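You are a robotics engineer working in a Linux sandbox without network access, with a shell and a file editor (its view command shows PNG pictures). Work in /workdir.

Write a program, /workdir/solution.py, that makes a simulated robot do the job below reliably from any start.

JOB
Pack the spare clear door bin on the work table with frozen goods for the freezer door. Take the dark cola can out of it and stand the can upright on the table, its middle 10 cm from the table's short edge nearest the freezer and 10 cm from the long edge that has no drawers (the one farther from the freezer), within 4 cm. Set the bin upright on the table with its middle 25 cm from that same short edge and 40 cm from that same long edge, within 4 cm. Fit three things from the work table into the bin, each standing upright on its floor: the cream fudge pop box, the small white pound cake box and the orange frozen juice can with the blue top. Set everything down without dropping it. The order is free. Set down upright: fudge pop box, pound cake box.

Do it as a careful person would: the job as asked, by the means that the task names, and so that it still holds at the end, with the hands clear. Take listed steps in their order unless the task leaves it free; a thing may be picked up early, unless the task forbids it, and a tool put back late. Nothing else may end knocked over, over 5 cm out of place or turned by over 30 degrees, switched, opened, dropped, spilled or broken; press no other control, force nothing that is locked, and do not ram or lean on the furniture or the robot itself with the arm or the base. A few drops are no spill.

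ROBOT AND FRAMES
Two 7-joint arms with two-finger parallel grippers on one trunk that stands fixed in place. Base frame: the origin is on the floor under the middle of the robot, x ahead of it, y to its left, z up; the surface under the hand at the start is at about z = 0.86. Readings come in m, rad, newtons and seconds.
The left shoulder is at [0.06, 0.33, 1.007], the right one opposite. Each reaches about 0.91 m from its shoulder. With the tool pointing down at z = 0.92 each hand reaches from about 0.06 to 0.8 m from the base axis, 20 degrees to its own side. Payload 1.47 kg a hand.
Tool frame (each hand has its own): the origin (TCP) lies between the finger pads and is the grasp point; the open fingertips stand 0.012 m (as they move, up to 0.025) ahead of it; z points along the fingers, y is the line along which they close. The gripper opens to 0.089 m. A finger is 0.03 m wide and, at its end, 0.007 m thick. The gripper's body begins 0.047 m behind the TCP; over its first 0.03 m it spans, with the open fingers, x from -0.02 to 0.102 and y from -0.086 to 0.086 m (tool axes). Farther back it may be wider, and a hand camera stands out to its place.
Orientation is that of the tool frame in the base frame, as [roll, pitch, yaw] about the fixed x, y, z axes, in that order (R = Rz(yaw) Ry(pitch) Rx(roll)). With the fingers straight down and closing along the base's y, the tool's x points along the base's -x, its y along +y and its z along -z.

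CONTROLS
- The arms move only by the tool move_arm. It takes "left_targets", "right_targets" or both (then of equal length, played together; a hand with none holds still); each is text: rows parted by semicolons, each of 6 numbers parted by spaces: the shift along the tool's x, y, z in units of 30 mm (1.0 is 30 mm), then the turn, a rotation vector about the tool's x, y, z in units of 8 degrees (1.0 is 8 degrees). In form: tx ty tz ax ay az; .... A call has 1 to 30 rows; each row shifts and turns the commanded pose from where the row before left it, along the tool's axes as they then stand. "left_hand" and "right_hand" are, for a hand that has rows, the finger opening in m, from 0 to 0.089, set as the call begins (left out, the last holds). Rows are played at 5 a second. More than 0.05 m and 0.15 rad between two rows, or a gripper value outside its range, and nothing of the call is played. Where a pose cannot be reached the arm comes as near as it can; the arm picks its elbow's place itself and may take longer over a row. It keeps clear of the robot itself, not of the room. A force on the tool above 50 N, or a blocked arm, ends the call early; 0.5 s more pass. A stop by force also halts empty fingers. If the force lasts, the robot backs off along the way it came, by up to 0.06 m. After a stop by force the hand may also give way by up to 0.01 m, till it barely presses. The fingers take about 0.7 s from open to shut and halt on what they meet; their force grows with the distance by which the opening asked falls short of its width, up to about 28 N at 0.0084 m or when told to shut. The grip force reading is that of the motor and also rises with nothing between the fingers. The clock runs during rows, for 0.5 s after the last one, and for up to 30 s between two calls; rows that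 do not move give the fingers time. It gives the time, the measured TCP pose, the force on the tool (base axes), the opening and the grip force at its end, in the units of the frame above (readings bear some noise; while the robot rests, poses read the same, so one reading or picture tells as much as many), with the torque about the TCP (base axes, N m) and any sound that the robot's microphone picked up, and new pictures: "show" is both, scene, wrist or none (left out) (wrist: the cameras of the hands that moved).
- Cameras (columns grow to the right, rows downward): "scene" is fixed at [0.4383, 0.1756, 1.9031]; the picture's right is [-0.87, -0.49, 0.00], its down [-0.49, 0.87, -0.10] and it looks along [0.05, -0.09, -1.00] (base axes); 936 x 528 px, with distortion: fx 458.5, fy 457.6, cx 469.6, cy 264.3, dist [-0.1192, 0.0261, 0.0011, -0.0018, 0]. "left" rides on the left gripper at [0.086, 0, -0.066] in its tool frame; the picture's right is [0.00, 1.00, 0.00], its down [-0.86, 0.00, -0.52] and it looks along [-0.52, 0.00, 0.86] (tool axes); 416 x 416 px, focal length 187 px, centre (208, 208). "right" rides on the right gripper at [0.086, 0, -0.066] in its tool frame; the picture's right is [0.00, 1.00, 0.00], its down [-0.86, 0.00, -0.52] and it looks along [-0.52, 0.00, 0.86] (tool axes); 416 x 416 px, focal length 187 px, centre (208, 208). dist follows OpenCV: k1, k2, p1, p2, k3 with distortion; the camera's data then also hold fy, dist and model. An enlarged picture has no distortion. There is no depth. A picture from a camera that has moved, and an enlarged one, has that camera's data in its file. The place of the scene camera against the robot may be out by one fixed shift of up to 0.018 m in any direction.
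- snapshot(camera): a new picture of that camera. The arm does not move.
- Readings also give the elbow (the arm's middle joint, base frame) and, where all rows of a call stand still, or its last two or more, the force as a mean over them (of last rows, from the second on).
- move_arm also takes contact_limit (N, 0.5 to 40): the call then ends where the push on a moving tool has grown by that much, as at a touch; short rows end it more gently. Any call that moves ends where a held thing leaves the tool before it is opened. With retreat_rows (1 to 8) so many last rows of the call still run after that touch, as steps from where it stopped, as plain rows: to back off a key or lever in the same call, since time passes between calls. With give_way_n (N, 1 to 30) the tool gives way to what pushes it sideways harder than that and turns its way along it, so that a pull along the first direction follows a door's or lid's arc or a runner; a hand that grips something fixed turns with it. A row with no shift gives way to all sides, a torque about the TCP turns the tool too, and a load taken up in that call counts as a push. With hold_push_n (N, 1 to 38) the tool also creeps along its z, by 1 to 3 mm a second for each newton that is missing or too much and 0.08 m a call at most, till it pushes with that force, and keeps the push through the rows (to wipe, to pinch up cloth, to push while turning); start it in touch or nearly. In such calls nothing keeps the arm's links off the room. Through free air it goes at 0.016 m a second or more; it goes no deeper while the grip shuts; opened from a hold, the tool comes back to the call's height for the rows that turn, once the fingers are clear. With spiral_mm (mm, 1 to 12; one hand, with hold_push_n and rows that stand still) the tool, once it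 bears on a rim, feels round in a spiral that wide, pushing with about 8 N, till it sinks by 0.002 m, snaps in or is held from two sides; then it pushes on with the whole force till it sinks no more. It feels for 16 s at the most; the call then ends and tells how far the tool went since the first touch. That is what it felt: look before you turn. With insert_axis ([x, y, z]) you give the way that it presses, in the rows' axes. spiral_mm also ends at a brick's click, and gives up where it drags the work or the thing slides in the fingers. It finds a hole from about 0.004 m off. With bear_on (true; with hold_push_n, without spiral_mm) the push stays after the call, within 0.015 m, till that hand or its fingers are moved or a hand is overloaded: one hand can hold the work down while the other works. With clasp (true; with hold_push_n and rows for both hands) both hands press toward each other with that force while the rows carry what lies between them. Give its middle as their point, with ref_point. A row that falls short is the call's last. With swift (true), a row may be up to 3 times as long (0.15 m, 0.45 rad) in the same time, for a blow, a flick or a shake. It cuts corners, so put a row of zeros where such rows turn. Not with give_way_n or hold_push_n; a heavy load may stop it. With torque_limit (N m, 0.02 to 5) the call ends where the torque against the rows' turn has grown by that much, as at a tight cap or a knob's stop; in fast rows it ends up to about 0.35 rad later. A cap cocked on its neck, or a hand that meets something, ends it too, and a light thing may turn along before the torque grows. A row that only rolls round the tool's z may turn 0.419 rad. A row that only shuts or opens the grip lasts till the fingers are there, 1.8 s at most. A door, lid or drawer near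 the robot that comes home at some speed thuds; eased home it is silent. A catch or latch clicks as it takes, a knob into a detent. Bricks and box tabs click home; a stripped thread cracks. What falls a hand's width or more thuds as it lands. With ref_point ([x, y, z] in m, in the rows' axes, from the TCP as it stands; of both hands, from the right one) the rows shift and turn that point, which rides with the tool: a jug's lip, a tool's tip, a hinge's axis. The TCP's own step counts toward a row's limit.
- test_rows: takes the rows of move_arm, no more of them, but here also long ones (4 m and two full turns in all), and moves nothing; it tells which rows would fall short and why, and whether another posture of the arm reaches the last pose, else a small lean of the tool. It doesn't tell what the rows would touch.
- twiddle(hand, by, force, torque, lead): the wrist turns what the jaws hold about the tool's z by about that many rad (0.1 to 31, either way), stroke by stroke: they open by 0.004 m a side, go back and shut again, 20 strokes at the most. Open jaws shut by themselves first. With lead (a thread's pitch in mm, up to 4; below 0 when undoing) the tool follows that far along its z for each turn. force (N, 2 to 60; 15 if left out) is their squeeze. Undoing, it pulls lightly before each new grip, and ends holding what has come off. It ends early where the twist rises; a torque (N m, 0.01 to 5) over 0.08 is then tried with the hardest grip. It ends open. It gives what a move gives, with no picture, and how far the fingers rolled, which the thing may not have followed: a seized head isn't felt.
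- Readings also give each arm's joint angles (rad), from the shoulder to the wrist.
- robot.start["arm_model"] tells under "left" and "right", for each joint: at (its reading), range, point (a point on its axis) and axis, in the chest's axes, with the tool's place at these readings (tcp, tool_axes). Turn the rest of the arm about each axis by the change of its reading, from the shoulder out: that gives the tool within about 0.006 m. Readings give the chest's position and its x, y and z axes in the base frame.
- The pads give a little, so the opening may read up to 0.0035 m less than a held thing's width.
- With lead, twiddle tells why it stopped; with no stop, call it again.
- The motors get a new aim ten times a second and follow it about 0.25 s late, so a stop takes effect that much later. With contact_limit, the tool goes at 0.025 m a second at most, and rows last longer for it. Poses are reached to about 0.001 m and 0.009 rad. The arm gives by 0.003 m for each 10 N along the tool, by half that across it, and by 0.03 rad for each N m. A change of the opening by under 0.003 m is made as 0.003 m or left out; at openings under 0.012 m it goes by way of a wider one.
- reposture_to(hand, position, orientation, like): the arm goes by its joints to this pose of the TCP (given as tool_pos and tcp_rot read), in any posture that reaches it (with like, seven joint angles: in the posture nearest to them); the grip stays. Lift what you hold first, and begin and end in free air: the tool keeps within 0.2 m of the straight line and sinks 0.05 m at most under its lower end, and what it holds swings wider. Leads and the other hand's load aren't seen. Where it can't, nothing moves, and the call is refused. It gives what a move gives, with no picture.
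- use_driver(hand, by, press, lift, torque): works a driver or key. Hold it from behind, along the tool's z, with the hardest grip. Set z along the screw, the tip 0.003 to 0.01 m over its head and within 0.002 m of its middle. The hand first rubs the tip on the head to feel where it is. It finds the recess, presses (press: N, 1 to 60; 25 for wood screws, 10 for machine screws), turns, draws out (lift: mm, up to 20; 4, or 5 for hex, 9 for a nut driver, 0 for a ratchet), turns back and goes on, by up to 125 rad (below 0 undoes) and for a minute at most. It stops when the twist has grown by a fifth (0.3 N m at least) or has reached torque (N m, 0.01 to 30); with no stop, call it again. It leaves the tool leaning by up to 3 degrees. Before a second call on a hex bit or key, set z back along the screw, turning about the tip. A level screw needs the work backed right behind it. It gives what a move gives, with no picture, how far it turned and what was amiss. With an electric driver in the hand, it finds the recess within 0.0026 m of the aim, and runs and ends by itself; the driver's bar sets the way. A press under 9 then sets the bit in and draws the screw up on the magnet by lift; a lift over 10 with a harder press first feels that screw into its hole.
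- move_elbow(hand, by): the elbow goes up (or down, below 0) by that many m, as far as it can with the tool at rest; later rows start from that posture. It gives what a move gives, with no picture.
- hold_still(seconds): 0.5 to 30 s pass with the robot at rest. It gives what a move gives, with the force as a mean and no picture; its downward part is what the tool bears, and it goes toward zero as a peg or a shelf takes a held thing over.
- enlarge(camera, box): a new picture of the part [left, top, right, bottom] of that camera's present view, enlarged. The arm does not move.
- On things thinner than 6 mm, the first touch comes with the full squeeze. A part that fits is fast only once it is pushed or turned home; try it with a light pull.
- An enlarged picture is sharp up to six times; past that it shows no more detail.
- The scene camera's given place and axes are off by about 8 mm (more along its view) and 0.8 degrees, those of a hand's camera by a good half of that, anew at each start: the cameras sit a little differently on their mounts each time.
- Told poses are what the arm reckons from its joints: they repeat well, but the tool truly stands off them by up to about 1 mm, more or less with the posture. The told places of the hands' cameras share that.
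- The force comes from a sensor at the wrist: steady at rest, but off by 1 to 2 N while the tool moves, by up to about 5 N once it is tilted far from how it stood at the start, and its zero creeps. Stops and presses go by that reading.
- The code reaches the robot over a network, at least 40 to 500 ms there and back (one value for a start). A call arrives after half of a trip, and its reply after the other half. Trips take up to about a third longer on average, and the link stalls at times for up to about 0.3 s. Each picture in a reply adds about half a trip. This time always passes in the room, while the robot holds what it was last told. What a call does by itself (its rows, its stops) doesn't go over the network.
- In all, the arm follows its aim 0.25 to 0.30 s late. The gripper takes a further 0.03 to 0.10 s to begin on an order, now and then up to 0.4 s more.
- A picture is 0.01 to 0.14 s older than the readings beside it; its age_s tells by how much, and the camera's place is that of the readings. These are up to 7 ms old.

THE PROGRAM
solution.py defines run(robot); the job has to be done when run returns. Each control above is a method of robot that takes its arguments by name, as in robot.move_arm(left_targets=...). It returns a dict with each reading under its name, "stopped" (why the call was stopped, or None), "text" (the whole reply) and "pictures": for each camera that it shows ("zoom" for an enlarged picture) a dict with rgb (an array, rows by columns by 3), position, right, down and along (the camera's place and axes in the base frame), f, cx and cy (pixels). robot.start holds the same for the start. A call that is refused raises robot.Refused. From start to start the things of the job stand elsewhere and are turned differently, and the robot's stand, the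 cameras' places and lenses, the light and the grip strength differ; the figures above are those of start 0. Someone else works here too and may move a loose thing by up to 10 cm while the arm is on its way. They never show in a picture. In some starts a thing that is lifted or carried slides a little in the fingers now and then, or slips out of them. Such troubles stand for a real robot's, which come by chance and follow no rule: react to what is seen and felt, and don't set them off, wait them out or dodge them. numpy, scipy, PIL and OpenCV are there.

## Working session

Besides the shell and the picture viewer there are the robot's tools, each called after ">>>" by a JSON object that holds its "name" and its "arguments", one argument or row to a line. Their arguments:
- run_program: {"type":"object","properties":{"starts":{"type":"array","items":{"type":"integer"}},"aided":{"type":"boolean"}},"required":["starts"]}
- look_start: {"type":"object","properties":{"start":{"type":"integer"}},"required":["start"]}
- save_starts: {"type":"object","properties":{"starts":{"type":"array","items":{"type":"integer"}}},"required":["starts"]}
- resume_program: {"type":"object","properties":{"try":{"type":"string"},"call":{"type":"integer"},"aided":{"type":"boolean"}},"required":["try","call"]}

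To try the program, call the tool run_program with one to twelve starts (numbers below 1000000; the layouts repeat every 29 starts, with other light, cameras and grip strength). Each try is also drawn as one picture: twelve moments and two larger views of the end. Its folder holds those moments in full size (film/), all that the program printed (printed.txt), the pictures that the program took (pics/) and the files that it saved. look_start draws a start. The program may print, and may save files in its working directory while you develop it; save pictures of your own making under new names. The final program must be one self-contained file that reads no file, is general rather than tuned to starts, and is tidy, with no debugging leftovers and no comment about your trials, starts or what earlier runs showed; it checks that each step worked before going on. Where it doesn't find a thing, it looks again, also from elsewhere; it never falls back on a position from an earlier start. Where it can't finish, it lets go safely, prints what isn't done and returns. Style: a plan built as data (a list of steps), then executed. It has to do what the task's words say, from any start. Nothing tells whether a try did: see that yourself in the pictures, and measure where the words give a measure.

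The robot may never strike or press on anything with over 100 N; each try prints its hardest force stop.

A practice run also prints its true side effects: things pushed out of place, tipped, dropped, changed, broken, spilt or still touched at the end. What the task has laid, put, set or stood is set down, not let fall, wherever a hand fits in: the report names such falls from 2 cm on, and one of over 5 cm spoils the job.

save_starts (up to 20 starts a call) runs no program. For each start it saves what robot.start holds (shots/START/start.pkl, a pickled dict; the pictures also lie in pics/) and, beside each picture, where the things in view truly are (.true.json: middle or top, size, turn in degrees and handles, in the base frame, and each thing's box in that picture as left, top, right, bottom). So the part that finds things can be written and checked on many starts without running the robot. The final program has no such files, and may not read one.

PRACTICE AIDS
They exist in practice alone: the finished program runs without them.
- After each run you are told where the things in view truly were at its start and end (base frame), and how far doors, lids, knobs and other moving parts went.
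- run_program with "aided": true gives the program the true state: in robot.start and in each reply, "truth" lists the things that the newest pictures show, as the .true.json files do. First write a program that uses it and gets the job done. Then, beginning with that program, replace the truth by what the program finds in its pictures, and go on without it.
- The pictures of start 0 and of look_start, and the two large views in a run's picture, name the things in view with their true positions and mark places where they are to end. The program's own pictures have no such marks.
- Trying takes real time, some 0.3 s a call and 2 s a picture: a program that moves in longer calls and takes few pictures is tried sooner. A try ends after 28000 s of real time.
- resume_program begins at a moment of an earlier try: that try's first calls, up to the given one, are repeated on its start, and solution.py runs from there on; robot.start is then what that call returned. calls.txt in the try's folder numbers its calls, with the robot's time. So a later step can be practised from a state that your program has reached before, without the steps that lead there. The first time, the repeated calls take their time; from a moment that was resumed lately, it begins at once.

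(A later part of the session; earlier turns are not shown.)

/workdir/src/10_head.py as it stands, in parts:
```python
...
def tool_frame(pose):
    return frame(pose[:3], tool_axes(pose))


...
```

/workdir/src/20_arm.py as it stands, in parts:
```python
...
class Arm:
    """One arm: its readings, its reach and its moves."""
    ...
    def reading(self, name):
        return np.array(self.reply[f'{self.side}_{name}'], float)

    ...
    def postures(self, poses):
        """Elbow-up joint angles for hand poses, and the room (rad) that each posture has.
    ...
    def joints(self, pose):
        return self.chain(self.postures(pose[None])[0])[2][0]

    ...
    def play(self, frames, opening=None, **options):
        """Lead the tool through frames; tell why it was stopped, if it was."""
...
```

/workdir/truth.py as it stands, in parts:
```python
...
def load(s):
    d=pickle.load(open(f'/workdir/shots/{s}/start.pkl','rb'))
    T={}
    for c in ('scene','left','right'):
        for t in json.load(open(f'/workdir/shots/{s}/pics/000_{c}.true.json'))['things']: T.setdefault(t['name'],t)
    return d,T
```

>>> {"name": "run_program", "arguments": {
  "starts": [136579,233763,857085,399076,149395,265654,828652,30700,125914,369695,154674,733876],
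  "aided": true
}}

```text
start 136579: the program ran to its end; ended at 316 s after 179 calls; force stops 0; side effects: none; picture: runs/057_start136579/film.png
truly, at the start (base frame, m): drink can middle [0.617, 0.1, 0.921], turned 90.0 degrees; work table top [0.9, 0.1, 0.86], turned 90.0 degrees; door bin middle [0.619, 0.1, 0.908], turned 90.0 degrees; fudge pop box middle [0.527, -0.196, 0.922], turned 144.0 degrees; spare door bin top [0.617, 0.1, 0.863], turned 90.0 degrees; pound cake box middle [0.704, 0.418, 0.922], turned 155.0 degrees; frozen juice can middle [0.373, 0.406, 0.915], turned -161.0 degrees
truly, at the end (base frame, m): drink can middle [0.3, -0.2, 0.917], turned 112.0 degrees; work table top [0.9, 0.1, 0.86], turned 90.0 degrees; door bin middle [0.448, 0.099, 0.908], turned 91.0 degrees; fudge pop box middle [0.476, 0.11, 0.926], turned -89.0 degrees; spare door bin top [0.446, 0.099, 0.863], turned 91.0 degrees; pound cake box middle [0.412, 0.045, 0.926], turned 91.0 degrees; frozen juice can middle [0.414, 0.157, 0.919], turned -160.0 degrees
truly, parts that move: cloth drawer slides from 0 (shut) to 360 (open) mm: -0 at the start, -0 to -0 on the way, -0 at the end

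start 233763: the program ran to its end; ended at 312 s after 183 calls; force stops 0; side effects: none; picture: runs/057_start233763/film.png
truly, at the start (base frame, m): drink can middle [0.56, 0.16, 0.921], turned 90.0 degrees; work table top [0.9, 0.1, 0.86], turned 90.0 degrees; door bin middle [0.562, 0.16, 0.908], turned 90.0 degrees; fudge pop box middle [0.467, -0.183, 0.922], turned -152.0 degrees; spare door bin top [0.56, 0.16, 0.863], turned 90.0 degrees; pound cake box middle [0.365, 0.333, 0.922], turned 67.0 degrees; frozen juice can middle [0.339, 0.427, 0.915], turned -90.0 degrees; chicken bite box middle [0.84, -0.13, 0.995], turned 176.0 degrees
truly, at the end (base frame, m): drink can middle [0.301, -0.2, 0.917], turned 113.0 degrees; work table top [0.9, 0.1, 0.86], turned 90.0 degrees; door bin middle [0.45, 0.102, 0.908], turned 90.0 degrees; fudge pop box middle [0.477, 0.107, 0.926], turned -90.0 degrees; spare door bin top [0.448, 0.102, 0.863], turned 90.0 degrees; pound cake box middle [0.415, 0.046, 0.926], turned 90.0 degrees; frozen juice can middle [0.416, 0.159, 0.919], turned -46.0 degrees
truly, parts that move: cloth drawer slides from 0 (shut) to 360 (open) mm: -0 at the start, -0 to -0 on the way, -0 at the end

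start 857085: the program ran to its end; ended at 360 s after 185 calls; force stops 0; side effects: none; picture: runs/057_start857085/film.png
truly, at the start (base frame, m): drink can middle [0.56, 0.148, 0.921], turned 90.0 degrees; work table top [0.9, 0.1, 0.86], turned 90.0 degrees; door bin middle [0.562, 0.148, 0.908], turned 90.0 degrees; fudge pop box middle [0.585, -0.145, 0.922], turned -3.0 degrees; spare door bin top [0.56, 0.148, 0.863], turned 90.0 degrees; pound cake box middle [0.492, 0.447, 0.922], turned -168.0 degrees; frozen juice can middle [0.247, 0.338, 0.915], turned -174.0 degrees
truly, at the end (base frame, m): drink can middle [0.3, -0.203, 0.917], turned 90.0 degrees; work table top [0.9, 0.1, 0.86], turned 90.0 degrees; door bin middle [0.454, 0.098, 0.908], turned 90.0 degrees; fudge pop box middle [0.482, 0.104, 0.926], turned 90.0 degrees; spare door bin top [0.451, 0.098, 0.863], turned 90.0 degrees; pound cake box middle [0.42, 0.042, 0.926], turned -90.0 degrees; frozen juice can middle [0.419, 0.153, 0.919], turned -173.0 degrees
truly, parts that move: cloth drawer slides from 0 (shut) to 360 (open) mm: -0 at the start, -0 to -0 on the way, -0 at the end

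start 399076: the program ran to its end; ended at 310 s after 181 calls; force stops 0; side effects: none; picture: runs/057_start399076/film.png
truly, at the start (base frame, m): drink can middle [0.56, 0.13, 0.921], turned 90.0 degrees; work table top [0.9, 0.1, 0.86], turned 90.0 degrees; door bin middle [0.562, 0.13, 0.908], turned 90.0 degrees; fudge pop box middle [0.55, -0.19, 0.922], turned -114.0 degrees; spare door bin top [0.56, 0.13, 0.863], turned 90.0 degrees; pound cake box middle [0.67, 0.435, 0.922], turned 150.0 degrees; frozen juice can middle [0.432, 0.348, 0.915], turned -3.0 degrees
truly, at the end (base frame, m): drink can middle [0.3, -0.198, 0.917], turned 90.0 degrees; work table top [0.9, 0.1, 0.86], turned 90.0 degrees; door bin middle [0.453, 0.101, 0.908], turned 91.0 degrees; fudge pop box middle [0.48, 0.107, 0.926], turned -89.0 degrees; spare door bin top [0.45, 0.101, 0.863], turned 91.0 degrees; pound cake box middle [0.416, 0.048, 0.926], turned 90.0 degrees; frozen juice can middle [0.418, 0.16, 0.919], turned -3.0 degrees
truly, parts that move: cloth drawer slides from 0 (shut) to 360 (open) mm: -0 at the start, -0 to -0 on the way, -0 at the end

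start 149395: the program ran to its end; ended at 345 s after 187 calls; force stops 0; side effects: none; picture: runs/057_start149395/film.png
truly, at the start (base frame, m): drink can middle [0.666, 0.1, 0.921], turned 90.0 degrees; work table top [0.9, 0.1, 0.86], turned 90.0 degrees; door bin middle [0.668, 0.1, 0.908], turned 90.0 degrees; fudge pop box middle [0.764, -0.163, 0.922], turned -125.0 degrees; spare door bin top [0.666, 0.1, 0.863], turned 90.0 degrees; pound cake box middle [0.707, 0.423, 0.922], turned -155.0 degrees; frozen juice can middle [0.511, 0.329, 0.915], turned 4.0 degrees
truly, at the end (base frame, m): drink can middle [0.301, -0.202, 0.917], turned 112.0 degrees; work table top [0.9, 0.1, 0.86], turned 90.0 degrees; door bin middle [0.45, 0.098, 0.908], turned 90.0 degrees; fudge pop box middle [0.478, 0.106, 0.926], turned -89.0 degrees; spare door bin top [0.448, 0.098, 0.863], turned 90.0 degrees; pound cake box middle [0.417, 0.043, 0.926], turned -90.0 degrees; frozen juice can middle [0.415, 0.155, 0.919], turned 8.0 degrees
truly, parts that move: cloth drawer slides from 0 (shut) to 360 (open) mm: -0 at the start, -0 to -0 on the way, -0 at the end; kitchen scale tare button slides from 0 (shut) to 2 (open) mm: -0 at the start, -0 to -0 on the way, -0 at the end

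start 265654: the program ran to its end; ended at 334 s after 181 calls; force stops 0; side effects: none; picture: runs/057_start265654/film.png
truly, at the start (base frame, m): drink can middle [0.56, 0.07, 0.921], turned 90.0 degrees; work table top [0.9, 0.1, 0.86], turned 90.0 degrees; door bin middle [0.562, 0.07, 0.908], turned 90.0 degrees; fudge pop box middle [0.49, -0.214, 0.922], turned -32.0 degrees; spare door bin top [0.56, 0.07, 0.863], turned 90.0 degrees; pound cake box middle [0.75, 0.358, 0.922], turned 119.0 degrees; frozen juice can middle [0.388, 0.366, 0.915], turned -79.0 degrees
truly, at the end (base frame, m): drink can middle [0.302, -0.201, 0.917], turned 90.0 degrees; work table top [0.9, 0.1, 0.86], turned 90.0 degrees; door bin middle [0.453, 0.101, 0.908], turned 90.0 degrees; fudge pop box middle [0.481, 0.109, 0.926], turned 90.0 degrees; spare door bin top [0.45, 0.101, 0.863], turned 90.0 degrees; pound cake box middle [0.416, 0.046, 0.926], turned 90.0 degrees; frozen juice can middle [0.418, 0.159, 0.919], turned -79.0 degrees
truly, parts that move: cloth drawer slides from 0 (shut) to 360 (open) mm: -0 at the start, -0 to -0 on the way, -0 at the end

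start 828652: the program ran to its end; ended at 449 s after 261 calls; force stops 0; side effects: none; picture: runs/057_start828652/film.png
truly, at the start (base frame, m): drink can middle [0.56, 0.033, 0.921], turned 90.0 degrees; work table top [0.9, 0.1, 0.86], turned 90.0 degrees; door bin middle [0.562, 0.033, 0.908], turned 90.0 degrees; fudge pop box middle [0.53, -0.241, 0.922], turned -10.0 degrees; pound cake box middle [0.684, 0.34, 0.922], turned 19.0 degrees; frozen juice can middle [0.627, 0.296, 0.891], turned -164.0 degrees
truly, at the end (base frame, m): drink can middle [0.301, -0.198, 0.917], turned 90.0 degrees; work table top [0.9, 0.1, 0.86], turned 90.0 degrees; door bin middle [0.45, 0.101, 0.908], turned 90.0 degrees; fudge pop box middle [0.479, 0.107, 0.926], turned 90.0 degrees; spare door bin top [0.448, 0.101, 0.863], turned 90.0 degrees; pound cake box middle [0.415, 0.046, 0.926], turned 90.0 degrees; frozen juice can middle [0.416, 0.158, 0.919], turned 121.0 degrees
truly, parts that move: cloth drawer slides from 0 (shut) to 360 (open) mm: -0 at the start, -0 to -0 on the way, -0 at the end

start 30700: the program ran to its end; ended at 317 s after 181 calls; force stops 0; side effects: none; picture: runs/057_start30700/film.png
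truly, at the start (base frame, m): drink can middle [0.617, 0.1, 0.921], turned 90.0 degrees; work table top [0.9, 0.1, 0.86], turned 90.0 degrees; door bin middle [0.619, 0.1, 0.908], turned 90.0 degrees; fudge pop box middle [0.527, -0.196, 0.922], turned 144.0 degrees; spare door bin top [0.617, 0.1, 0.863], turned 90.0 degrees; pound cake box middle [0.704, 0.418, 0.922], turned 155.0 degrees; frozen juice can middle [0.373, 0.406, 0.915], turned -161.0 degrees
truly, at the end (base frame, m): drink can middle [0.3, -0.201, 0.917], turned 113.0 degrees; work table top [0.9, 0.1, 0.86], turned 90.0 degrees; door bin middle [0.448, 0.097, 0.908], turned 91.0 degrees; fudge pop box middle [0.477, 0.101, 0.926], turned -89.0 degrees; spare door bin top [0.446, 0.097, 0.863], turned 91.0 degrees; pound cake box middle [0.415, 0.04, 0.926], turned 91.0 degrees; frozen juice can middle [0.413, 0.154, 0.919], turned -159.0 degrees
truly, parts that move: cloth drawer slides from 0 (shut) to 360 (open) mm: -0 at the start, -0 to -0 on the way, -0 at the end

start 125914: the program ran to its end; ended at 398 s after 185 calls; force stops 0; side effects: none; picture: runs/057_start125914/film.png
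truly, at the start (base frame, m): drink can middle [0.67, 0.1, 0.921], turned 90.0 degrees; work table top [0.95, 0.1, 0.86], turned 90.0 degrees; door bin middle [0.672, 0.1, 0.908], turned 90.0 degrees; fudge pop box middle [0.62, -0.215, 0.922], turned -32.0 degrees; spare door bin top [0.67, 0.1, 0.863], turned 90.0 degrees; pound cake box middle [0.772, 0.38, 0.922], turned -112.0 degrees; frozen juice can middle [0.316, 0.433, 0.915], turned 173.0 degrees
truly, at the end (base frame, m): drink can middle [0.349, -0.2, 0.917], turned 90.0 degrees; work table top [0.95, 0.1, 0.86], turned 90.0 degrees; door bin middle [0.499, 0.098, 0.908], turned 91.0 degrees; fudge pop box middle [0.525, 0.105, 0.926], turned 91.0 degrees; spare door bin top [0.496, 0.098, 0.863], turned 91.0 degrees; pound cake box middle [0.463, 0.045, 0.926], turned -90.0 degrees; frozen juice can middle [0.464, 0.156, 0.919], turned 174.0 degrees
truly, parts that move: cloth drawer slides from 0 (shut) to 360 (open) mm: -0 at the start, -0 to -0 on the way, -0 at the end

start 369695: the program ran to its end; ended at 318 s after 182 calls; force stops 0; side effects: none; picture: runs/057_start369695/film.png
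truly, at the start (base frame, m): drink can middle [0.593, 0.1, 0.921], turned 90.0 degrees; work table top [0.9, 0.1, 0.86], turned 90.0 degrees; door bin middle [0.595, 0.1, 0.908], turned 90.0 degrees; fudge pop box middle [0.511, -0.127, 0.922], turned 180.0 degrees; spare door bin top [0.593, 0.1, 0.863], turned 90.0 degrees; pound cake box middle [0.518, 0.467, 0.922], turned -83.0 degrees; frozen juice can middle [0.458, 0.343, 0.915], turned -171.0 degrees
truly, at the end (base frame, m): drink can middle [0.299, -0.199, 0.917], turned 91.0 degrees; work table top [0.9, 0.1, 0.86], turned 90.0 degrees; door bin middle [0.45, 0.102, 0.908], turned 90.0 degrees; fudge pop box middle [0.476, 0.109, 0.926], turned -90.0 degrees; spare door bin top [0.447, 0.102, 0.863], turned 90.0 degrees; pound cake box middle [0.415, 0.048, 0.926], turned -90.0 degrees; frozen juice can middle [0.415, 0.161, 0.919], turned -171.0 degrees
truly, parts that move: cloth drawer slides from 0 (shut) to 360 (open) mm: -0 at the start, -0 to -0 on the way, -0 at the end

start 154674: the program ran to its end; ended at 361 s after 182 calls; force stops 0; side effects: none; picture: runs/057_start154674/film.png
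truly, at the start (base frame, m): drink can middle [0.56, 0.071, 0.921], turned 90.0 degrees; work table top [0.9, 0.1, 0.86], turned 90.0 degrees; door bin middle [0.562, 0.071, 0.908], turned 90.0 degrees; fudge pop box middle [0.677, -0.206, 0.922], turned 120.0 degrees; spare door bin top [0.56, 0.071, 0.863], turned 90.0 degrees; pound cake box middle [0.6, 0.377, 0.922], turned -64.0 degrees; frozen juice can middle [0.377, 0.336, 0.915], turned 10.0 degrees
truly, at the end (base frame, m): drink can middle [0.304, -0.198, 0.917], turned 91.0 degrees; work table top [0.9, 0.1, 0.86], turned 90.0 degrees; door bin middle [0.451, 0.1, 0.908], turned 90.0 degrees; fudge pop box middle [0.479, 0.104, 0.926], turned 90.0 degrees; spare door bin top [0.449, 0.1, 0.863], turned 90.0 degrees; pound cake box middle [0.416, 0.044, 0.926], turned -90.0 degrees; frozen juice can middle [0.417, 0.156, 0.919], turned 12.0 degrees
truly, parts that move: cloth drawer slides from 0 (shut) to 360 (open) mm: -0 at the start, -0 to -0 on the way, -0 at the end

start 733876: the program ran to its end; ended at 429 s after 197 calls; force stops 0; side effects: none; picture: runs/057_start733876/film.png
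truly, at the start (base frame, m): drink can middle [0.61, 0.058, 0.921], turned 90.0 degrees; work table top [0.95, 0.1, 0.86], turned 90.0 degrees; door bin middle [0.612, 0.058, 0.908], turned 90.0 degrees; fudge pop box middle [0.497, -0.274, 0.922], turned 1.0 degrees; spare door bin top [0.61, 0.058, 0.863], turned 90.0 degrees; pound cake box middle [0.746, 0.222, 0.922], turned 73.0 degrees; frozen juice can middle [0.41, 0.462, 0.915], turned 88.0 degrees
truly, at the end (base frame, m): drink can middle [0.35, -0.199, 0.917], turned 89.0 degrees; work table top [0.95, 0.1, 0.86], turned 90.0 degrees; door bin middle [0.503, 0.103, 0.908], turned 91.0 degrees; fudge pop box middle [0.533, 0.11, 0.926], turned 91.0 degrees; spare door bin top [0.501, 0.103, 0.863], turned 91.0 degrees; pound cake box middle [0.466, 0.048, 0.926], turned 91.0 degrees; frozen juice can middle [0.469, 0.161, 0.919], turned 88.0 degrees
truly, parts that move: cloth drawer slides from 0 (shut) to 360 (open) mm: -0 at the start, -0 to -0 on the way, -0 at the end
```

```bash
cd /workdir && python dev/odd.py '057_*' && grep -H -E "PLAN pound|FORCE|TEST" runs/057_*/log.txt | awk -F: '{split($1,a,"/"); if(a[2]!=p){printf "\n%s:",a[2]; p=a[2]}; s=$2; if(s~/PLAN/){match(s,/w 0\.[0-9]+/); printf " [%s]",substr(s,RSTART,RLENGTH)} else if(s~/FORCE/){match(s,/FORCE.*/); printf " F%s",substr(s,RSTART+6)} else {match(s,/slid.*/); printf " (%s)",substr(s,RSTART+5)}}'
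```

```text
== 057_start125914
== 057_start136579
== 057_start149395
 79 154.2 TRUTH juice [0.511, 0.329, 0.915] 4.0 -> [0.526, 0.425, 0.915] 7.0 tilt 0
== 057_start154674
== 057_start233763
== 057_start265654
== 057_start30700
== 057_start369695
== 057_start399076
== 057_start733876
== 057_start828652
 79 146.6 SETBACK in choose no way was found to move the juice
== 057_start857085

057_start125914: [w 0.075] F3.9 at 64.0 (0 True) F12.0 at 47.7 (1 True)
057_start136579: [w 0.075] F3.8 at 65.3 (1 True) F7.8 at 48.1 (0 True)
057_start149395: [w 0.075] F4.3 at 63.4 (1 True) F11.4 at 47.5 (0 True)
057_start154674: [w 0.075] F3.3 at 65.3 (2 True) F9.8 at 47.6 (3 True)
057_start233763: [w 0.075] F4.3 at 64.5 (2 True) F10.0 at 47.5 (0 True)
057_start265654: [w 0.075] F4.4 at 64.4 (2 True) F11.7 at 47.5 (1 True)
057_start30700: [w 0.075] F4.1 at 64.0 (1 True) F7.9 at 46.8 (-1 True)
057_start369695: [w 0.075] F4.1 at 65.3 (1 True) F9.4 at 47.6 (1 True)
057_start399076: [w 0.075] F4.0 at 64.4 (2 True) F9.4 at 47.5 (1 True)
057_start733876: [w 0.075] F3.1 at 65.2 F3.0 at 64.0 (-0 True) F9.8 at 47.6 (0 True)
057_start828652: [w 0.075] F4.4 at 63.7 (-1 True) [w 0.075] F3.0 at 64.6 F3.7 at 63.4 (1 True) F11.9 at 47.7 (2 True)
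057_start857085: [w 0.075] F3.9 at 65.1 (1 True) F7.8 at 48.1 (2 True)
```

```bash
cd /workdir && grep -l "TEST slid.*False" runs/0[45]*/log.txt | while read f; do grep -H -E "PLAN (pound|fudge)|FORCE|TEST" $f | awk -F: '{split($1,a,"/"); if(a[2]!=p){printf "\n%s:",a[2]; p=a[2]}; s=$2; if(s~/PLAN/){match(s,/[-0-9.]+\] w 0\.[0-9]+/); printf " [%s %s]",(s~/fudge/?"fu":"ca"),substr(s,RSTART,RLENGTH)} else if(s~/FORCE/){match(s,/FORCE.*/); printf " F%s",substr(s,RSTART+6)} else {match(s,/slid.*/); printf " (%s)",substr(s,RSTART+5)}}'; done | sed 's/ at /@/g; s/ True//g; s/False/X/g' | cut -c1-420; echo; grep -l "TEST" runs/0[45]*/log.txt | wc -l; grep -H "TRUTH" runs/0[2-5]*/log.txt | python -c "
import sys,re,numpy as np
n=0
for l in sys.stdin:
    a,b=[np.array(eval(x)) for x in re.findall(r'\[[^\]]*\]',l)[:2]]
    d=np.linalg.norm((a-b)[:2])
    if abs(a[2]-b[2])<0.001 and 0.03<d<0.11 and 'bin top' not in l: print(re.sub(r' +',' ',l.strip())[5:150])
" | tail -30
```

```text
054_start120: [ca 0.0] w 0.05] F3.8@43.0 (-1) [ca 0.65] w 0.05] F3.3@43.7 (11 X) F3.6@42.7 (1) [ca 0.0] w 0.075] F3.7@64.8 (1) [fu 0.0] w 0.05] F9.5@47.6 (3)
054_start149: [ca 0.0] w 0.05] F1.4@43.5 F1.2@43.5 F2.4@42.3 F2.9@41.5 (0) [ca 0.65] w 0.05] F1.6@43.2 F1.7@43.2 F2.8@42.0 F3.0@41.2 (4 X) F3.0@41.5 (6 X) F2.4@40.9 (8 X) F2.7@40.3 (5 X) [ca 0.65] w 0.05] F1.2@42.9 F1.0@42.9 F1.3@42.3 F1.2@42.3 F1.7@41.5 F1.8@41.5 F2.8@40.3 (11 X) F3.1@40.0 (2) [ca 0.0] w 0.075] F2.4@65.3 F3.3@63.5 (1) [fu 0.0] w 0.05] F7.9@48.1 (0)
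054_start33: [ca 0.0] w 0.05] F3.3@43.0 (-1) [ca 0.65] w 0.05] F1.4@43.0 F1.5@43.0 F2.4@42.3 F3.3@41.6 (5 X) F3.6@40.9 (1) [ca 0.0] w 0.075] F3.9@64.8 (2) [fu 0.0] w 0.05] F8.5@47.9 (-1)
054_start62: [ca 0.0] w 0.05] F3.8@42.8 (1) [ca 0.65] w 0.05] F3.5@43.2 (12 X) F4.2@42.8 (2) [ca 0.0] w 0.075] F3.6@64.8 (0) [fu 0.0] w 0.05] F9.2@47.2 (0)
054_start64: [ca 0.0] w 0.075] F2.9@64.6 F2.7@63.7 F5.2@60.8 (0) [ca 0.0] w 0.075] F2.6@63.4 F2.7@63.4 F3.1@63.4 (12 X) F3.1@62.1 (-1) [fu 0.0] w 0.05] F8.9@48.0 (1)
054_start91: [ca 0.0] w 0.05] F2.4@44.0 F2.7@43.1 F3.7@42.5 (0) [ca 0.65] w 0.05] F2.2@44.0 F3.3@42.8 (11 X) F3.0@43.1 (11 X) F3.4@42.5 (1) [ca 0.0] w 0.075] [ca 0.0] w 0.075] F3.8@66.0 (2) [fu 0.0] w 0.05] F7.6@48.0 (-0)

65
044_start30/log.txt:192 323.0 TRUTH door bin [0.447, 0.1, 0.908] 91.0 -> [0.393, 0.156, 0.908] 89.0 tilt 0
044_start30/log.txt:192 323.0 TRUTH fudge pop box [0.475, 0.109, 0.926] -89.0 -> [0.421, 0.164, 0.926] -91.0 tilt 0
044_start30/log.txt:192 323.0 TRUTH pound cake box [0.411, 0.044, 0.926] 90.0 -> [0.356, 0.101, 0.926] 89.0 tilt 0
044_start30/log.txt:192 323.0 TRUTH frozen juice can [0.413, 0.157, 0.919] -89.0 -> [0.361, 0.214, 0.919] -91.0 tilt 0
044_start30/log.txt:212 356.1 TRUTH door bin [0.392, 0.156, 0.908] 89.0 -> [0.451, 0.101, 0.908] 90.0 tilt 0
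044_start30/log.txt:212 356.1 TRUTH fudge pop box [0.421, 0.164, 0.926] -91.0 -> [0.479, 0.11, 0.926] -90.0 tilt 0
044_start30/log.txt:212 356.1 TRUTH pound cake box [0.355, 0.101, 0.926] 89.0 -> [0.415, 0.046, 0.926] 90.0 tilt 0
044_start30/log.txt:212 356.1 TRUTH frozen juice can [0.36, 0.214, 0.919] -91.0 -> [0.418, 0.159, 0.919] -90.0 tilt 0
044_start33/log.txt:270 487.7 TRUTH door bin [0.455, 0.102, 0.908] 90.0 -> [0.533, 0.053, 0.908] 91.0 tilt 0
044_start33/log.txt:270 487.7 TRUTH fudge pop box [0.483, 0.108, 0.926] 90.0 -> [0.561, 0.06, 0.926] 91.0 tilt 0
044_start33/log.txt:270 487.7 TRUTH pound cake box [0.422, 0.047, 0.926] -90.0 -> [0.5, -0.003, 0.926] -89.0 tilt 0
044_start33/log.txt:270 487.7 TRUTH frozen juice can [0.42, 0.158, 0.919] 99.0 -> [0.497, 0.108, 0.919] 100.0 tilt 0
044_start33/log.txt:289 523.8 TRUTH door bin [0.532, 0.053, 0.908] 91.0 -> [0.454, 0.097, 0.908] 90.0 tilt 0
044_start33/log.txt:289 523.8 TRUTH fudge pop box [0.561, 0.06, 0.926] 91.0 -> [0.486, 0.102, 0.926] 90.0 tilt 0
044_start33/log.txt:289 523.8 TRUTH pound cake box [0.5, -0.004, 0.926] -89.0 -> [0.423, 0.041, 0.926] -89.0 tilt 0
044_start33/log.txt:289 523.8 TRUTH frozen juice can [0.497, 0.108, 0.919] 100.0 -> [0.422, 0.153, 0.919] 98.0 tilt 0
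045_start31/log.txt: 76 158.5 TRUTH frozen juice can [0.41, 0.462, 0.915] 88.0 -> [0.387, 0.403, 0.915] 86.0 tilt 0
045_start35/log.txt: 53 124.0 TRUTH door bin [0.562, 0.033, 0.908] 90.0 -> [0.609, 0.047, 0.908] 87.0 tilt 0
045_start35/log.txt: 54 124.0 TRUTH door bin [0.609, 0.047, 0.908] 87.0 -> [0.649, 0.06, 0.908] 87.0 tilt 0
045_start40/log.txt: 71 145.6 TRUTH door bin [0.452, 0.151, 0.908] 90.0 -> [0.369, 0.182, 0.908] 90.0 tilt 0
046_start44/log.txt: 76 155.4 TRUTH door bin [0.542, 0.126, 0.908] 88.0 -> [0.591, 0.104, 0.908] 88.0 tilt 0
046_start46/log.txt: 59 127.9 TRUTH door bin [0.562, 0.071, 0.908] 90.0 -> [0.612, 0.048, 0.908] 92.0 tilt 0
046_start48/log.txt: 69 134.4 TRUTH door bin [0.525, 0.133, 0.908] 90.0 -> [0.452, 0.103, 0.908] 90.0 tilt 0
047_start52/log.txt: 77 146.4 TRUTH door bin [0.452, 0.099, 0.908] 90.0 -> [0.368, 0.121, 0.908] 85.0 tilt 0
047_start52/log.txt:120 212.6 TRUTH door bin [0.366, 0.121, 0.908] 85.0 -> [0.452, 0.101, 0.908] 90.0 tilt 0
047_start52/log.txt:120 212.6 TRUTH frozen juice can [0.338, 0.182, 0.919] -45.0 -> [0.418, 0.159, 0.919] -40.0 tilt 0
047_start53/log.txt: 80 149.0 TRUTH frozen juice can [0.498, 0.349, 0.915] -179.0 -> [0.571, 0.313, 0.915] -178.0 tilt 0
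047_start54/log.txt: 83 177.4 TRUTH frozen juice can [0.316, 0.433, 0.915] 173.0 -> [0.339, 0.342, 0.915] 171.0 tilt 0
054_start53/log.txt: 56 120.6 TRUTH door bin [0.612, 0.042, 0.908] 90.0 -> [0.64, -0.001, 0.908] 90.0 tilt 0
057_start149395/log.txt: 79 154.2 TRUTH frozen juice can [0.511, 0.329, 0.915] 4.0 -> [0.526, 0.425, 0.915] 7.0 tilt 0
```

```bash
cd /workdir && printf 'def run(robot):\n    robot.hold_still(seconds=0.5)\n' > solution.py
```

```text
(no output)
```

>>> {"name": "resume_program", "arguments": {
  "try": "054_start149",
  "call": 232
}}

```text
start 149: the program ran to its end; ended at 374 s after 1 calls; force stops 0; side effects: none; picture: runs/058_start149/film.png
truly, at the start (base frame, m): drink can middle [0.56, 0.034, 0.921], turned 90.0 degrees; work table top [0.9, 0.1, 0.86], turned 90.0 degrees; door bin middle [0.563, 0.034, 0.908], turned 90.0 degrees; fudge pop box middle [0.609, -0.192, 0.922], turned 27.0 degrees; spare door bin top [0.56, 0.034, 0.863], turned 90.0 degrees; pound cake box middle [0.697, 0.38, 0.897], turned 50.0 degrees; frozen juice can middle [0.547, 0.431, 0.915], turned 98.0 degrees
truly, at the end (base frame, m): drink can middle [0.302, -0.202, 0.917], turned 91.0 degrees; work table top [0.9, 0.1, 0.86], turned 90.0 degrees; door bin middle [0.451, 0.101, 0.908], turned 90.0 degrees; fudge pop box middle [0.609, -0.192, 0.922], turned 27.0 degrees; spare door bin top [0.449, 0.101, 0.863], turned 90.0 degrees; pound cake box middle [0.53, 0.349, 0.897], turned -67.0 degrees; frozen juice can middle [0.416, 0.156, 0.919], turned 99.0 degrees; ice cube tray middle [0.92, 0.12, 0.876], turned 180.0 degrees
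```

```bash
cd /workdir && sed -n '250,258p' runs/054_start91/calls.txt; ls runs/054_start91 runs/054_start91/film | head -40; cat dev/mkx.sh; python - <<'E'
import pickle,numpy as np
s=pickle.load(open('shots/4/start.pkl','rb'))
m=s['arm_model']['left']
print(np.array(m['range'])); print(np.array(m['point'])); print(m['tcp'])
import json
for t in json.load(open('shots/4/pics/000_scene.true.json'))[:0] if False else []: pass
E
ls shots/4 shots/4/pics; python -c "
import json
d=json.load(open('/workdir/shots/4/pics/000_scene.true.json'))
d=d if isinstance(d,list) else d.get('things',d)
for t in d: print({k:t[k] for k in t if k in('name','centre','size','yaw','top')})
" | cut -c1-200 | head -40
```

```text
250 493.1 s move_arm
251 494.6 s move_arm
252 495.0 s snapshot
253 495.6 s enlarge
254 499.8 s move_arm
255 501.4 s move_elbow
256 504.4 s move_arm
257 504.9 s snapshot
258 505.5 s snapshot
runs/054_start91:
calls.txt
film
film.png
joints.txt
log.txt
pics
printed.txt
solution.py
views.pkl

runs/054_start91/film:
00_0s.png
01_29s.png
02_54s.png
03_109s.png
04_141s.png
05_180s.png
06_223s.png
07_279s.png
08_347s.png
09_433s.png
10_533s.png
11_661s.png
#!/bin/sh
cd /workdir; (cat src/*.py; echo "$2"; cat dev/$1.py) > solution.py
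[[-3.05433  3.05433]
 [-2.02458  2.05949]
 [-3.05433  3.05433]
 [-0.05236  3.15905]
 [-3.05433  3.05433]
 [-1.65806  3.10669]
 [-3.05433  3.05433]]
[[ 0.06    0.33    0.    ]
 [ 0.06    0.33    0.    ]
 [-0.0056  0.4664  0.2509]
 [ 0.032   0.4393  0.2755]
 [ 0.2954  0.2241  0.3629]
 [ 0.2954  0.2241  0.3629]
 [ 0.3519  0.1729  0.2661]]
[0.3522, 0.1724, 0.1164]
shots/4:
pics
start.pkl

shots/4/pics:
000_left.json
000_left.png
000_left.true.json
000_right.json
000_right.png
000_right.true.json
000_scene.json
000_scene.png
000_scene.true.json
{'name': 'drink can', 'centre': [0.56, 0.034, 0.921], 'size': [0.066, 0.066, 0.115], 'yaw': 90.0}
{'name': 'work table', 'top': [0.9, 0.1, 0.86], 'size': [0.76, 1.36], 'yaw': 90.0}
{'name': 'door bin', 'centre': [0.563, 0.034, 0.908], 'size': [0.296, 0.138, 0.096], 'yaw': 90.0}
{'name': 'fudge pop box', 'centre': [0.609, -0.192, 0.922], 'size': [0.19, 0.05, 0.125], 'yaw': 27.0}
{'name': 'spare door bin', 'top': [0.56, 0.034, 0.863], 'size': [0.224, 0.116], 'yaw': 90.0}
{'name': 'pound cake box', 'centre': [0.697, 0.38, 0.897], 'size': [0.075, 0.05, 0.125], 'yaw': 50.0}
{'name': 'frozen juice can', 'centre': [0.547, 0.431, 0.915], 'size': [0.064, 0.064, 0.111], 'yaw': 98.0}
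```

```bash
cd /workdir && cat > dev/x20.py <<'E'
def run(robot):
    np.set_printoptions(suppress=True, linewidth=200, precision=2)
    arm = Arm(robot, 'left', lambda p: np.full(p.shape[:-1], np.inf)) if 'arm_model' in robot.start else None
    a = arm.pose; b = np.array([0.529, 0.35, 1.035, 1.966, 0.0])
    print(a)
    for s in np.linspace(0, 1, 16)[1:]:
        p = a + (b - a) * s
        st = arm.play([tool_frame(p)])
        print(p, arm.reading('elbow'), arm.reading('joint angles'), arm.postures(p[None]), st)
        if abs(s - 0.6) < 0.01: robot.snapshot(camera='scene')
E
dev/mkx.sh x20 ""
```

```text
(no output)
```

>>> {"name": "resume_program", "arguments": {
  "try": "054_start91",
  "call": 251
}}

```text
start 91: the program crashed; ended at 507 s after 11 calls; force stops 0; side effects: none; picture: runs/059_start91/film.png
truly, at the start (base frame, m): drink can middle [0.56, 0.034, 0.921], turned 90.0 degrees; work table top [0.9, 0.1, 0.86], turned 90.0 degrees; door bin middle [0.562, 0.034, 0.908], turned 90.0 degrees; fudge pop box middle [0.609, -0.192, 0.922], turned 27.0 degrees; spare door bin top [0.56, 0.034, 0.863], turned 90.0 degrees; pound cake box middle [0.697, 0.38, 0.897], turned 50.0 degrees; frozen juice can middle [0.547, 0.431, 0.915], turned 98.0 degrees
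truly, at the end (base frame, m): drink can middle [0.302, -0.201, 0.917], turned 89.0 degrees; work table top [0.9, 0.1, 0.86], turned 90.0 degrees; door bin middle [0.449, 0.099, 0.908], turned 90.0 degrees; fudge pop box middle [0.609, -0.192, 0.922], turned 27.0 degrees; spare door bin top [0.447, 0.099, 0.863], turned 90.0 degrees; pound cake box middle [0.53, 0.351, 0.922], turned -158.0 degrees; frozen juice can middle [0.415, 0.156, 0.919], turned 99.0 degrees
 1.28] [ 0.05 -0.55 -0.12  2.68 -1.18  0.24  1.26] (array([[-0.08, -0.55,  0.  ,  2.7 , -1.06,  0.18,  1.17]]), array([0.03])) None
[ 0.51  0.34  1.04  3.32 -0.85] [-0.05  0.37  1.28] [ 0.2  -0.55 -0.28  2.68 -0.99  0.24  0.95] (array([[-0.08, -0.55,  0.  ,  2.73, -0.58,  0.14,  0.65]]), array([-0.01])) None
[ 0.51  0.34  1.04  3.22 -0.78] [-0.04  0.4   1.28] [ 0.38 -0.58 -0.46  2.65 -0.82  0.3   0.67] (array([[-0.04, -0.54,  0.  ,  2.71, -0.14,  0.19,  0.17]]), array([0.04])) None
[ 0.51  0.34  1.04  3.11 -0.72] [-0.04  0.42  1.27] [ 0.54 -0.61 -0.6   2.61 -0.69  0.39  0.43] (array([[-0.03, -0.52,  0.  ,  2.65,  0.13,  0.3 , -0.17]]), array([0.15])) None
[ 0.51  0.34  1.04  3.01 -0.65] [-0.03  0.44  1.27] [ 0.67 -0.63 -0.71  2.55 -0.59  0.49  0.24] (array([[-0.05, -0.49,  0.  ,  2.58,  0.27,  0.42, -0.39]]), array([0.27])) None
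[ 0.51  0.34  1.04  2.9  -0.59] [-0.02  0.46  1.26] [ 0.77 -0.64 -0.79  2.49 -0.53  0.59  0.08] (array([[-0.08, -0.45,  0.  ,  2.5 ,  0.33,  0.55, -0.55]]), array([0.4])) None
[ 0.52  0.34  1.04  2.8  -0.52] [-0.01  0.47  1.26] [ 0.86 -0.64 -0.86  2.41 -0.47  0.7  -0.07] (array([[-0.1 , -0.4 ,  0.  ,  2.42,  0.35,  0.68, -0.67]]), array([0.53])) None
[ 0.52  0.35  1.04  2.69 -0.46] [0.01 0.47 1.26] [ 0.94 -0.62 -0.92  2.33 -0.41  0.81 -0.2 ] (array([[-0.12, -0.35,  0.  ,  2.34,  0.34,  0.79, -0.77]]), array([0.64])) None
[ 0.52  0.35  1.04  2.59 -0.39] [0.02 0.47 1.27] [ 0.98 -0.61 -0.94  2.3  -0.41  0.86 -0.26] (array([[-0.13, -0.29,  0.  ,  2.25,  0.31,  0.9 , -0.85]]), array([0.75])) stopped in row 1 (left hand): the arm was blocked; the commanded pose is now the measured one
Traceback (most recent call last):
  File "solution.py", line 1782, in run
    st = arm.play([tool_frame(p)])
  File "solution.py", line 242, in play
    stopped = self.call('move_arm', **{f'{self.side}_targets': '; '.join(rows)}, **options)
  File "solution.py", line 228, in call
    self.reply = getattr(self.robot, control)(**arguments)
                 ~~~~~~~~~~~~~~~~~~~~~~~~~~~~^^^^^^^^^^^^^
Refused: row 1 steps farther than a row can; nothing moved
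```

```bash
cd /workdir && ls runs/059_start91/pics runs/059_start91/film; python - <<'E'
import glob,numpy as np,re
rows=[]
for f in sorted(glob.glob('/workdir/runs/0[45]*/joints.txt')):
    best=None
    for l in open(f):
        p=l.split(' ',2); a,b=[eval(x) for x in p[2].split(' | ')]
        if best is None or a[4]>best[0]: best=(a[4],a[3],p[0],p[1],a)
    rows.append((best,f[14:-11]))
rows.sort(key=lambda r:-r[0][0])
for b,f in rows[:25]: print(f,b)
print(len(rows))
E
```

```text
runs/059_start91/film:
00_0s.png
01_29s.png
02_49s.png
03_103s.png
04_130s.png
05_159s.png
06_200s.png
07_238s.png
08_295s.png
09_367s.png
10_433s.png
11_507s.png

runs/059_start91/pics:
300_scene.json
300_scene.png
054_start91 (0.46, 0.0, '254', 'move_arm', [0.52, 0.35, 1.04, 0.0, 0.46, 1.27, 0.89, -0.6, -0.88, 2.35, -0.38, 0.78, -0.2])
057_start369695 (0.45, 0.02, '1', 'move_elbow', [0.33, 0.21, 1.17, 0.02, 0.45, 1.28, 1.05, -0.6, -0.38, 1.95, -0.21, 1.75, -2.45])
057_start828652 (0.45, 0.0, '1', 'move_elbow', [0.32, 0.22, 1.17, 0.0, 0.45, 1.27, 1.0, -0.63, -0.35, 1.97, -0.21, 1.77, -2.47])
045_start34 (0.44, 0.01, '1', 'move_elbow', [0.33, 0.2, 1.17, 0.01, 0.44, 1.28, 0.97, -0.56, -0.33, 1.92, -0.18, 1.75, -2.49])
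047_start51 (0.44, 0.0, '1', 'move_elbow', [0.33, 0.21, 1.18, 0.0, 0.44, 1.28, 0.93, -0.58, -0.31, 1.92, -0.17, 1.77, -2.51])
047_start52 (0.44, -0.03, '1', 'move_elbow', [0.3, 0.25, 1.18, -0.03, 0.44, 1.27, 0.79, -0.69, -0.25, 1.99, -0.16, 1.82, -2.58])
047_start56 (0.44, -0.0, '1', 'move_elbow', [0.33, 0.21, 1.15, -0.0, 0.44, 1.28, 0.91, -0.59, -0.3, 2.02, -0.17, 1.69, -2.51])
057_start136579 (0.44, 0.01, '1', 'move_elbow', [0.33, 0.21, 1.19, 0.01, 0.44, 1.28, 1.0, -0.56, -0.35, 1.85, -0.19, 1.82, -2.48])
057_start154674 (0.44, 0.03, '1', 'move_elbow', [0.35, 0.18, 1.15, 0.03, 0.44, 1.28, 1.13, -0.55, -0.43, 1.95, -0.22, 1.7, -2.42])
043_start24 (0.43, 0.02, '1', 'move_elbow', [0.35, 0.18, 1.14, 0.02, 0.43, 1.28, 0.98, -0.53, -0.34, 2.0, -0.17, 1.65, -2.47])
044_start29 (0.43, -0.0, '1', 'move_elbow', [0.34, 0.2, 1.14, -0.0, 0.43, 1.28, 0.86, -0.56, -0.27, 2.04, -0.14, 1.65, -2.52])
044_start30 (0.43, 0.02, '1', 'move_elbow', [0.34, 0.19, 1.18, 0.02, 0.43, 1.28, 1.0, -0.54, -0.35, 1.89, -0.18, 1.76, -2.48])
045_start43 (0.43, 0.02, '1', 'move_elbow', [0.35, 0.18, 1.15, 0.02, 0.43, 1.28, 1.05, -0.53, -0.38, 1.95, -0.19, 1.69, -2.44])
046_start44 (0.43, 0.01, '1', 'move_elbow', [0.34, 0.2, 1.18, 0.01, 0.43, 1.28, 1.0, -0.56, -0.35, 1.9, -0.18, 1.77, -2.48])
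047_start62 (0.43, -0.01, '1', 'move_elbow', [0.34, 0.2, 1.11, -0.01, 0.43, 1.28, 0.86, -0.59, -0.28, 2.13, -0.16, 1.59, -2.52])
054_start62 (0.43, -0.01, '1', 'move_elbow', [0.34, 0.2, 1.11, -0.01, 0.43, 1.28, 0.86, -0.59, -0.28, 2.13, -0.16, 1.59, -2.52])
057_start265654 (0.43, -0.0, '1', 'move_elbow', [0.38, 0.26, 1.09, -0.0, 0.43, 1.28, 0.8, -0.56, -0.43, 2.16, -0.22, 1.5, -2.69])
057_start733876 (0.43, 0.02, '1', 'move_elbow', [0.34, 0.19, 1.18, 0.02, 0.43, 1.29, 1.02, -0.52, -0.36, 1.87, -0.18, 1.76, -2.47])
043_start20 (0.42, 0.1, '2', 'move_arm', [0.38, 0.69, 1.2, 0.1, 0.42, 1.29, -1.5, 0.19, 0.8, 1.19, -0.14, 1.82, 2.39])
045_start32 (0.42, -0.03, '1', 'move_elbow', [0.33, 0.21, 1.14, -0.03, 0.42, 1.28, 0.71, -0.6, -0.19, 2.06, -0.11, 1.67, -2.6])
045_start37 (0.42, 0.01, '1', 'move_elbow', [0.35, 0.18, 1.15, 0.01, 0.42, 1.29, 0.9, -0.5, -0.28, 1.97, -0.14, 1.66, -2.51])
046_start46 (0.42, -0.01, '1', 'move_elbow', [0.33, 0.22, 1.19, -0.01, 0.42, 1.28, 0.82, -0.56, -0.25, 1.87, -0.13, 1.81, -2.57])
054_start120 (0.42, -0.02, '1', 'move_elbow', [0.33, 0.21, 1.14, -0.02, 0.42, 1.28, 0.77, -0.6, -0.22, 2.07, -0.13, 1.67, -2.57])
043_start21 (0.41, 0.29, '103', 'move_arm', [0.77, 0.57, 0.96, 0.29, 0.41, 1.18, -0.38, 0.76, 0.21, 1.14, -0.57, 0.92, 0.94])
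043_start26 (0.41, -0.01, '1', 'move_elbow', [0.38, 0.26, 1.1, -0.01, 0.41, 1.28, 0.68, -0.55, -0.34, 2.14, -0.18, 1.52, -2.75])
65
```

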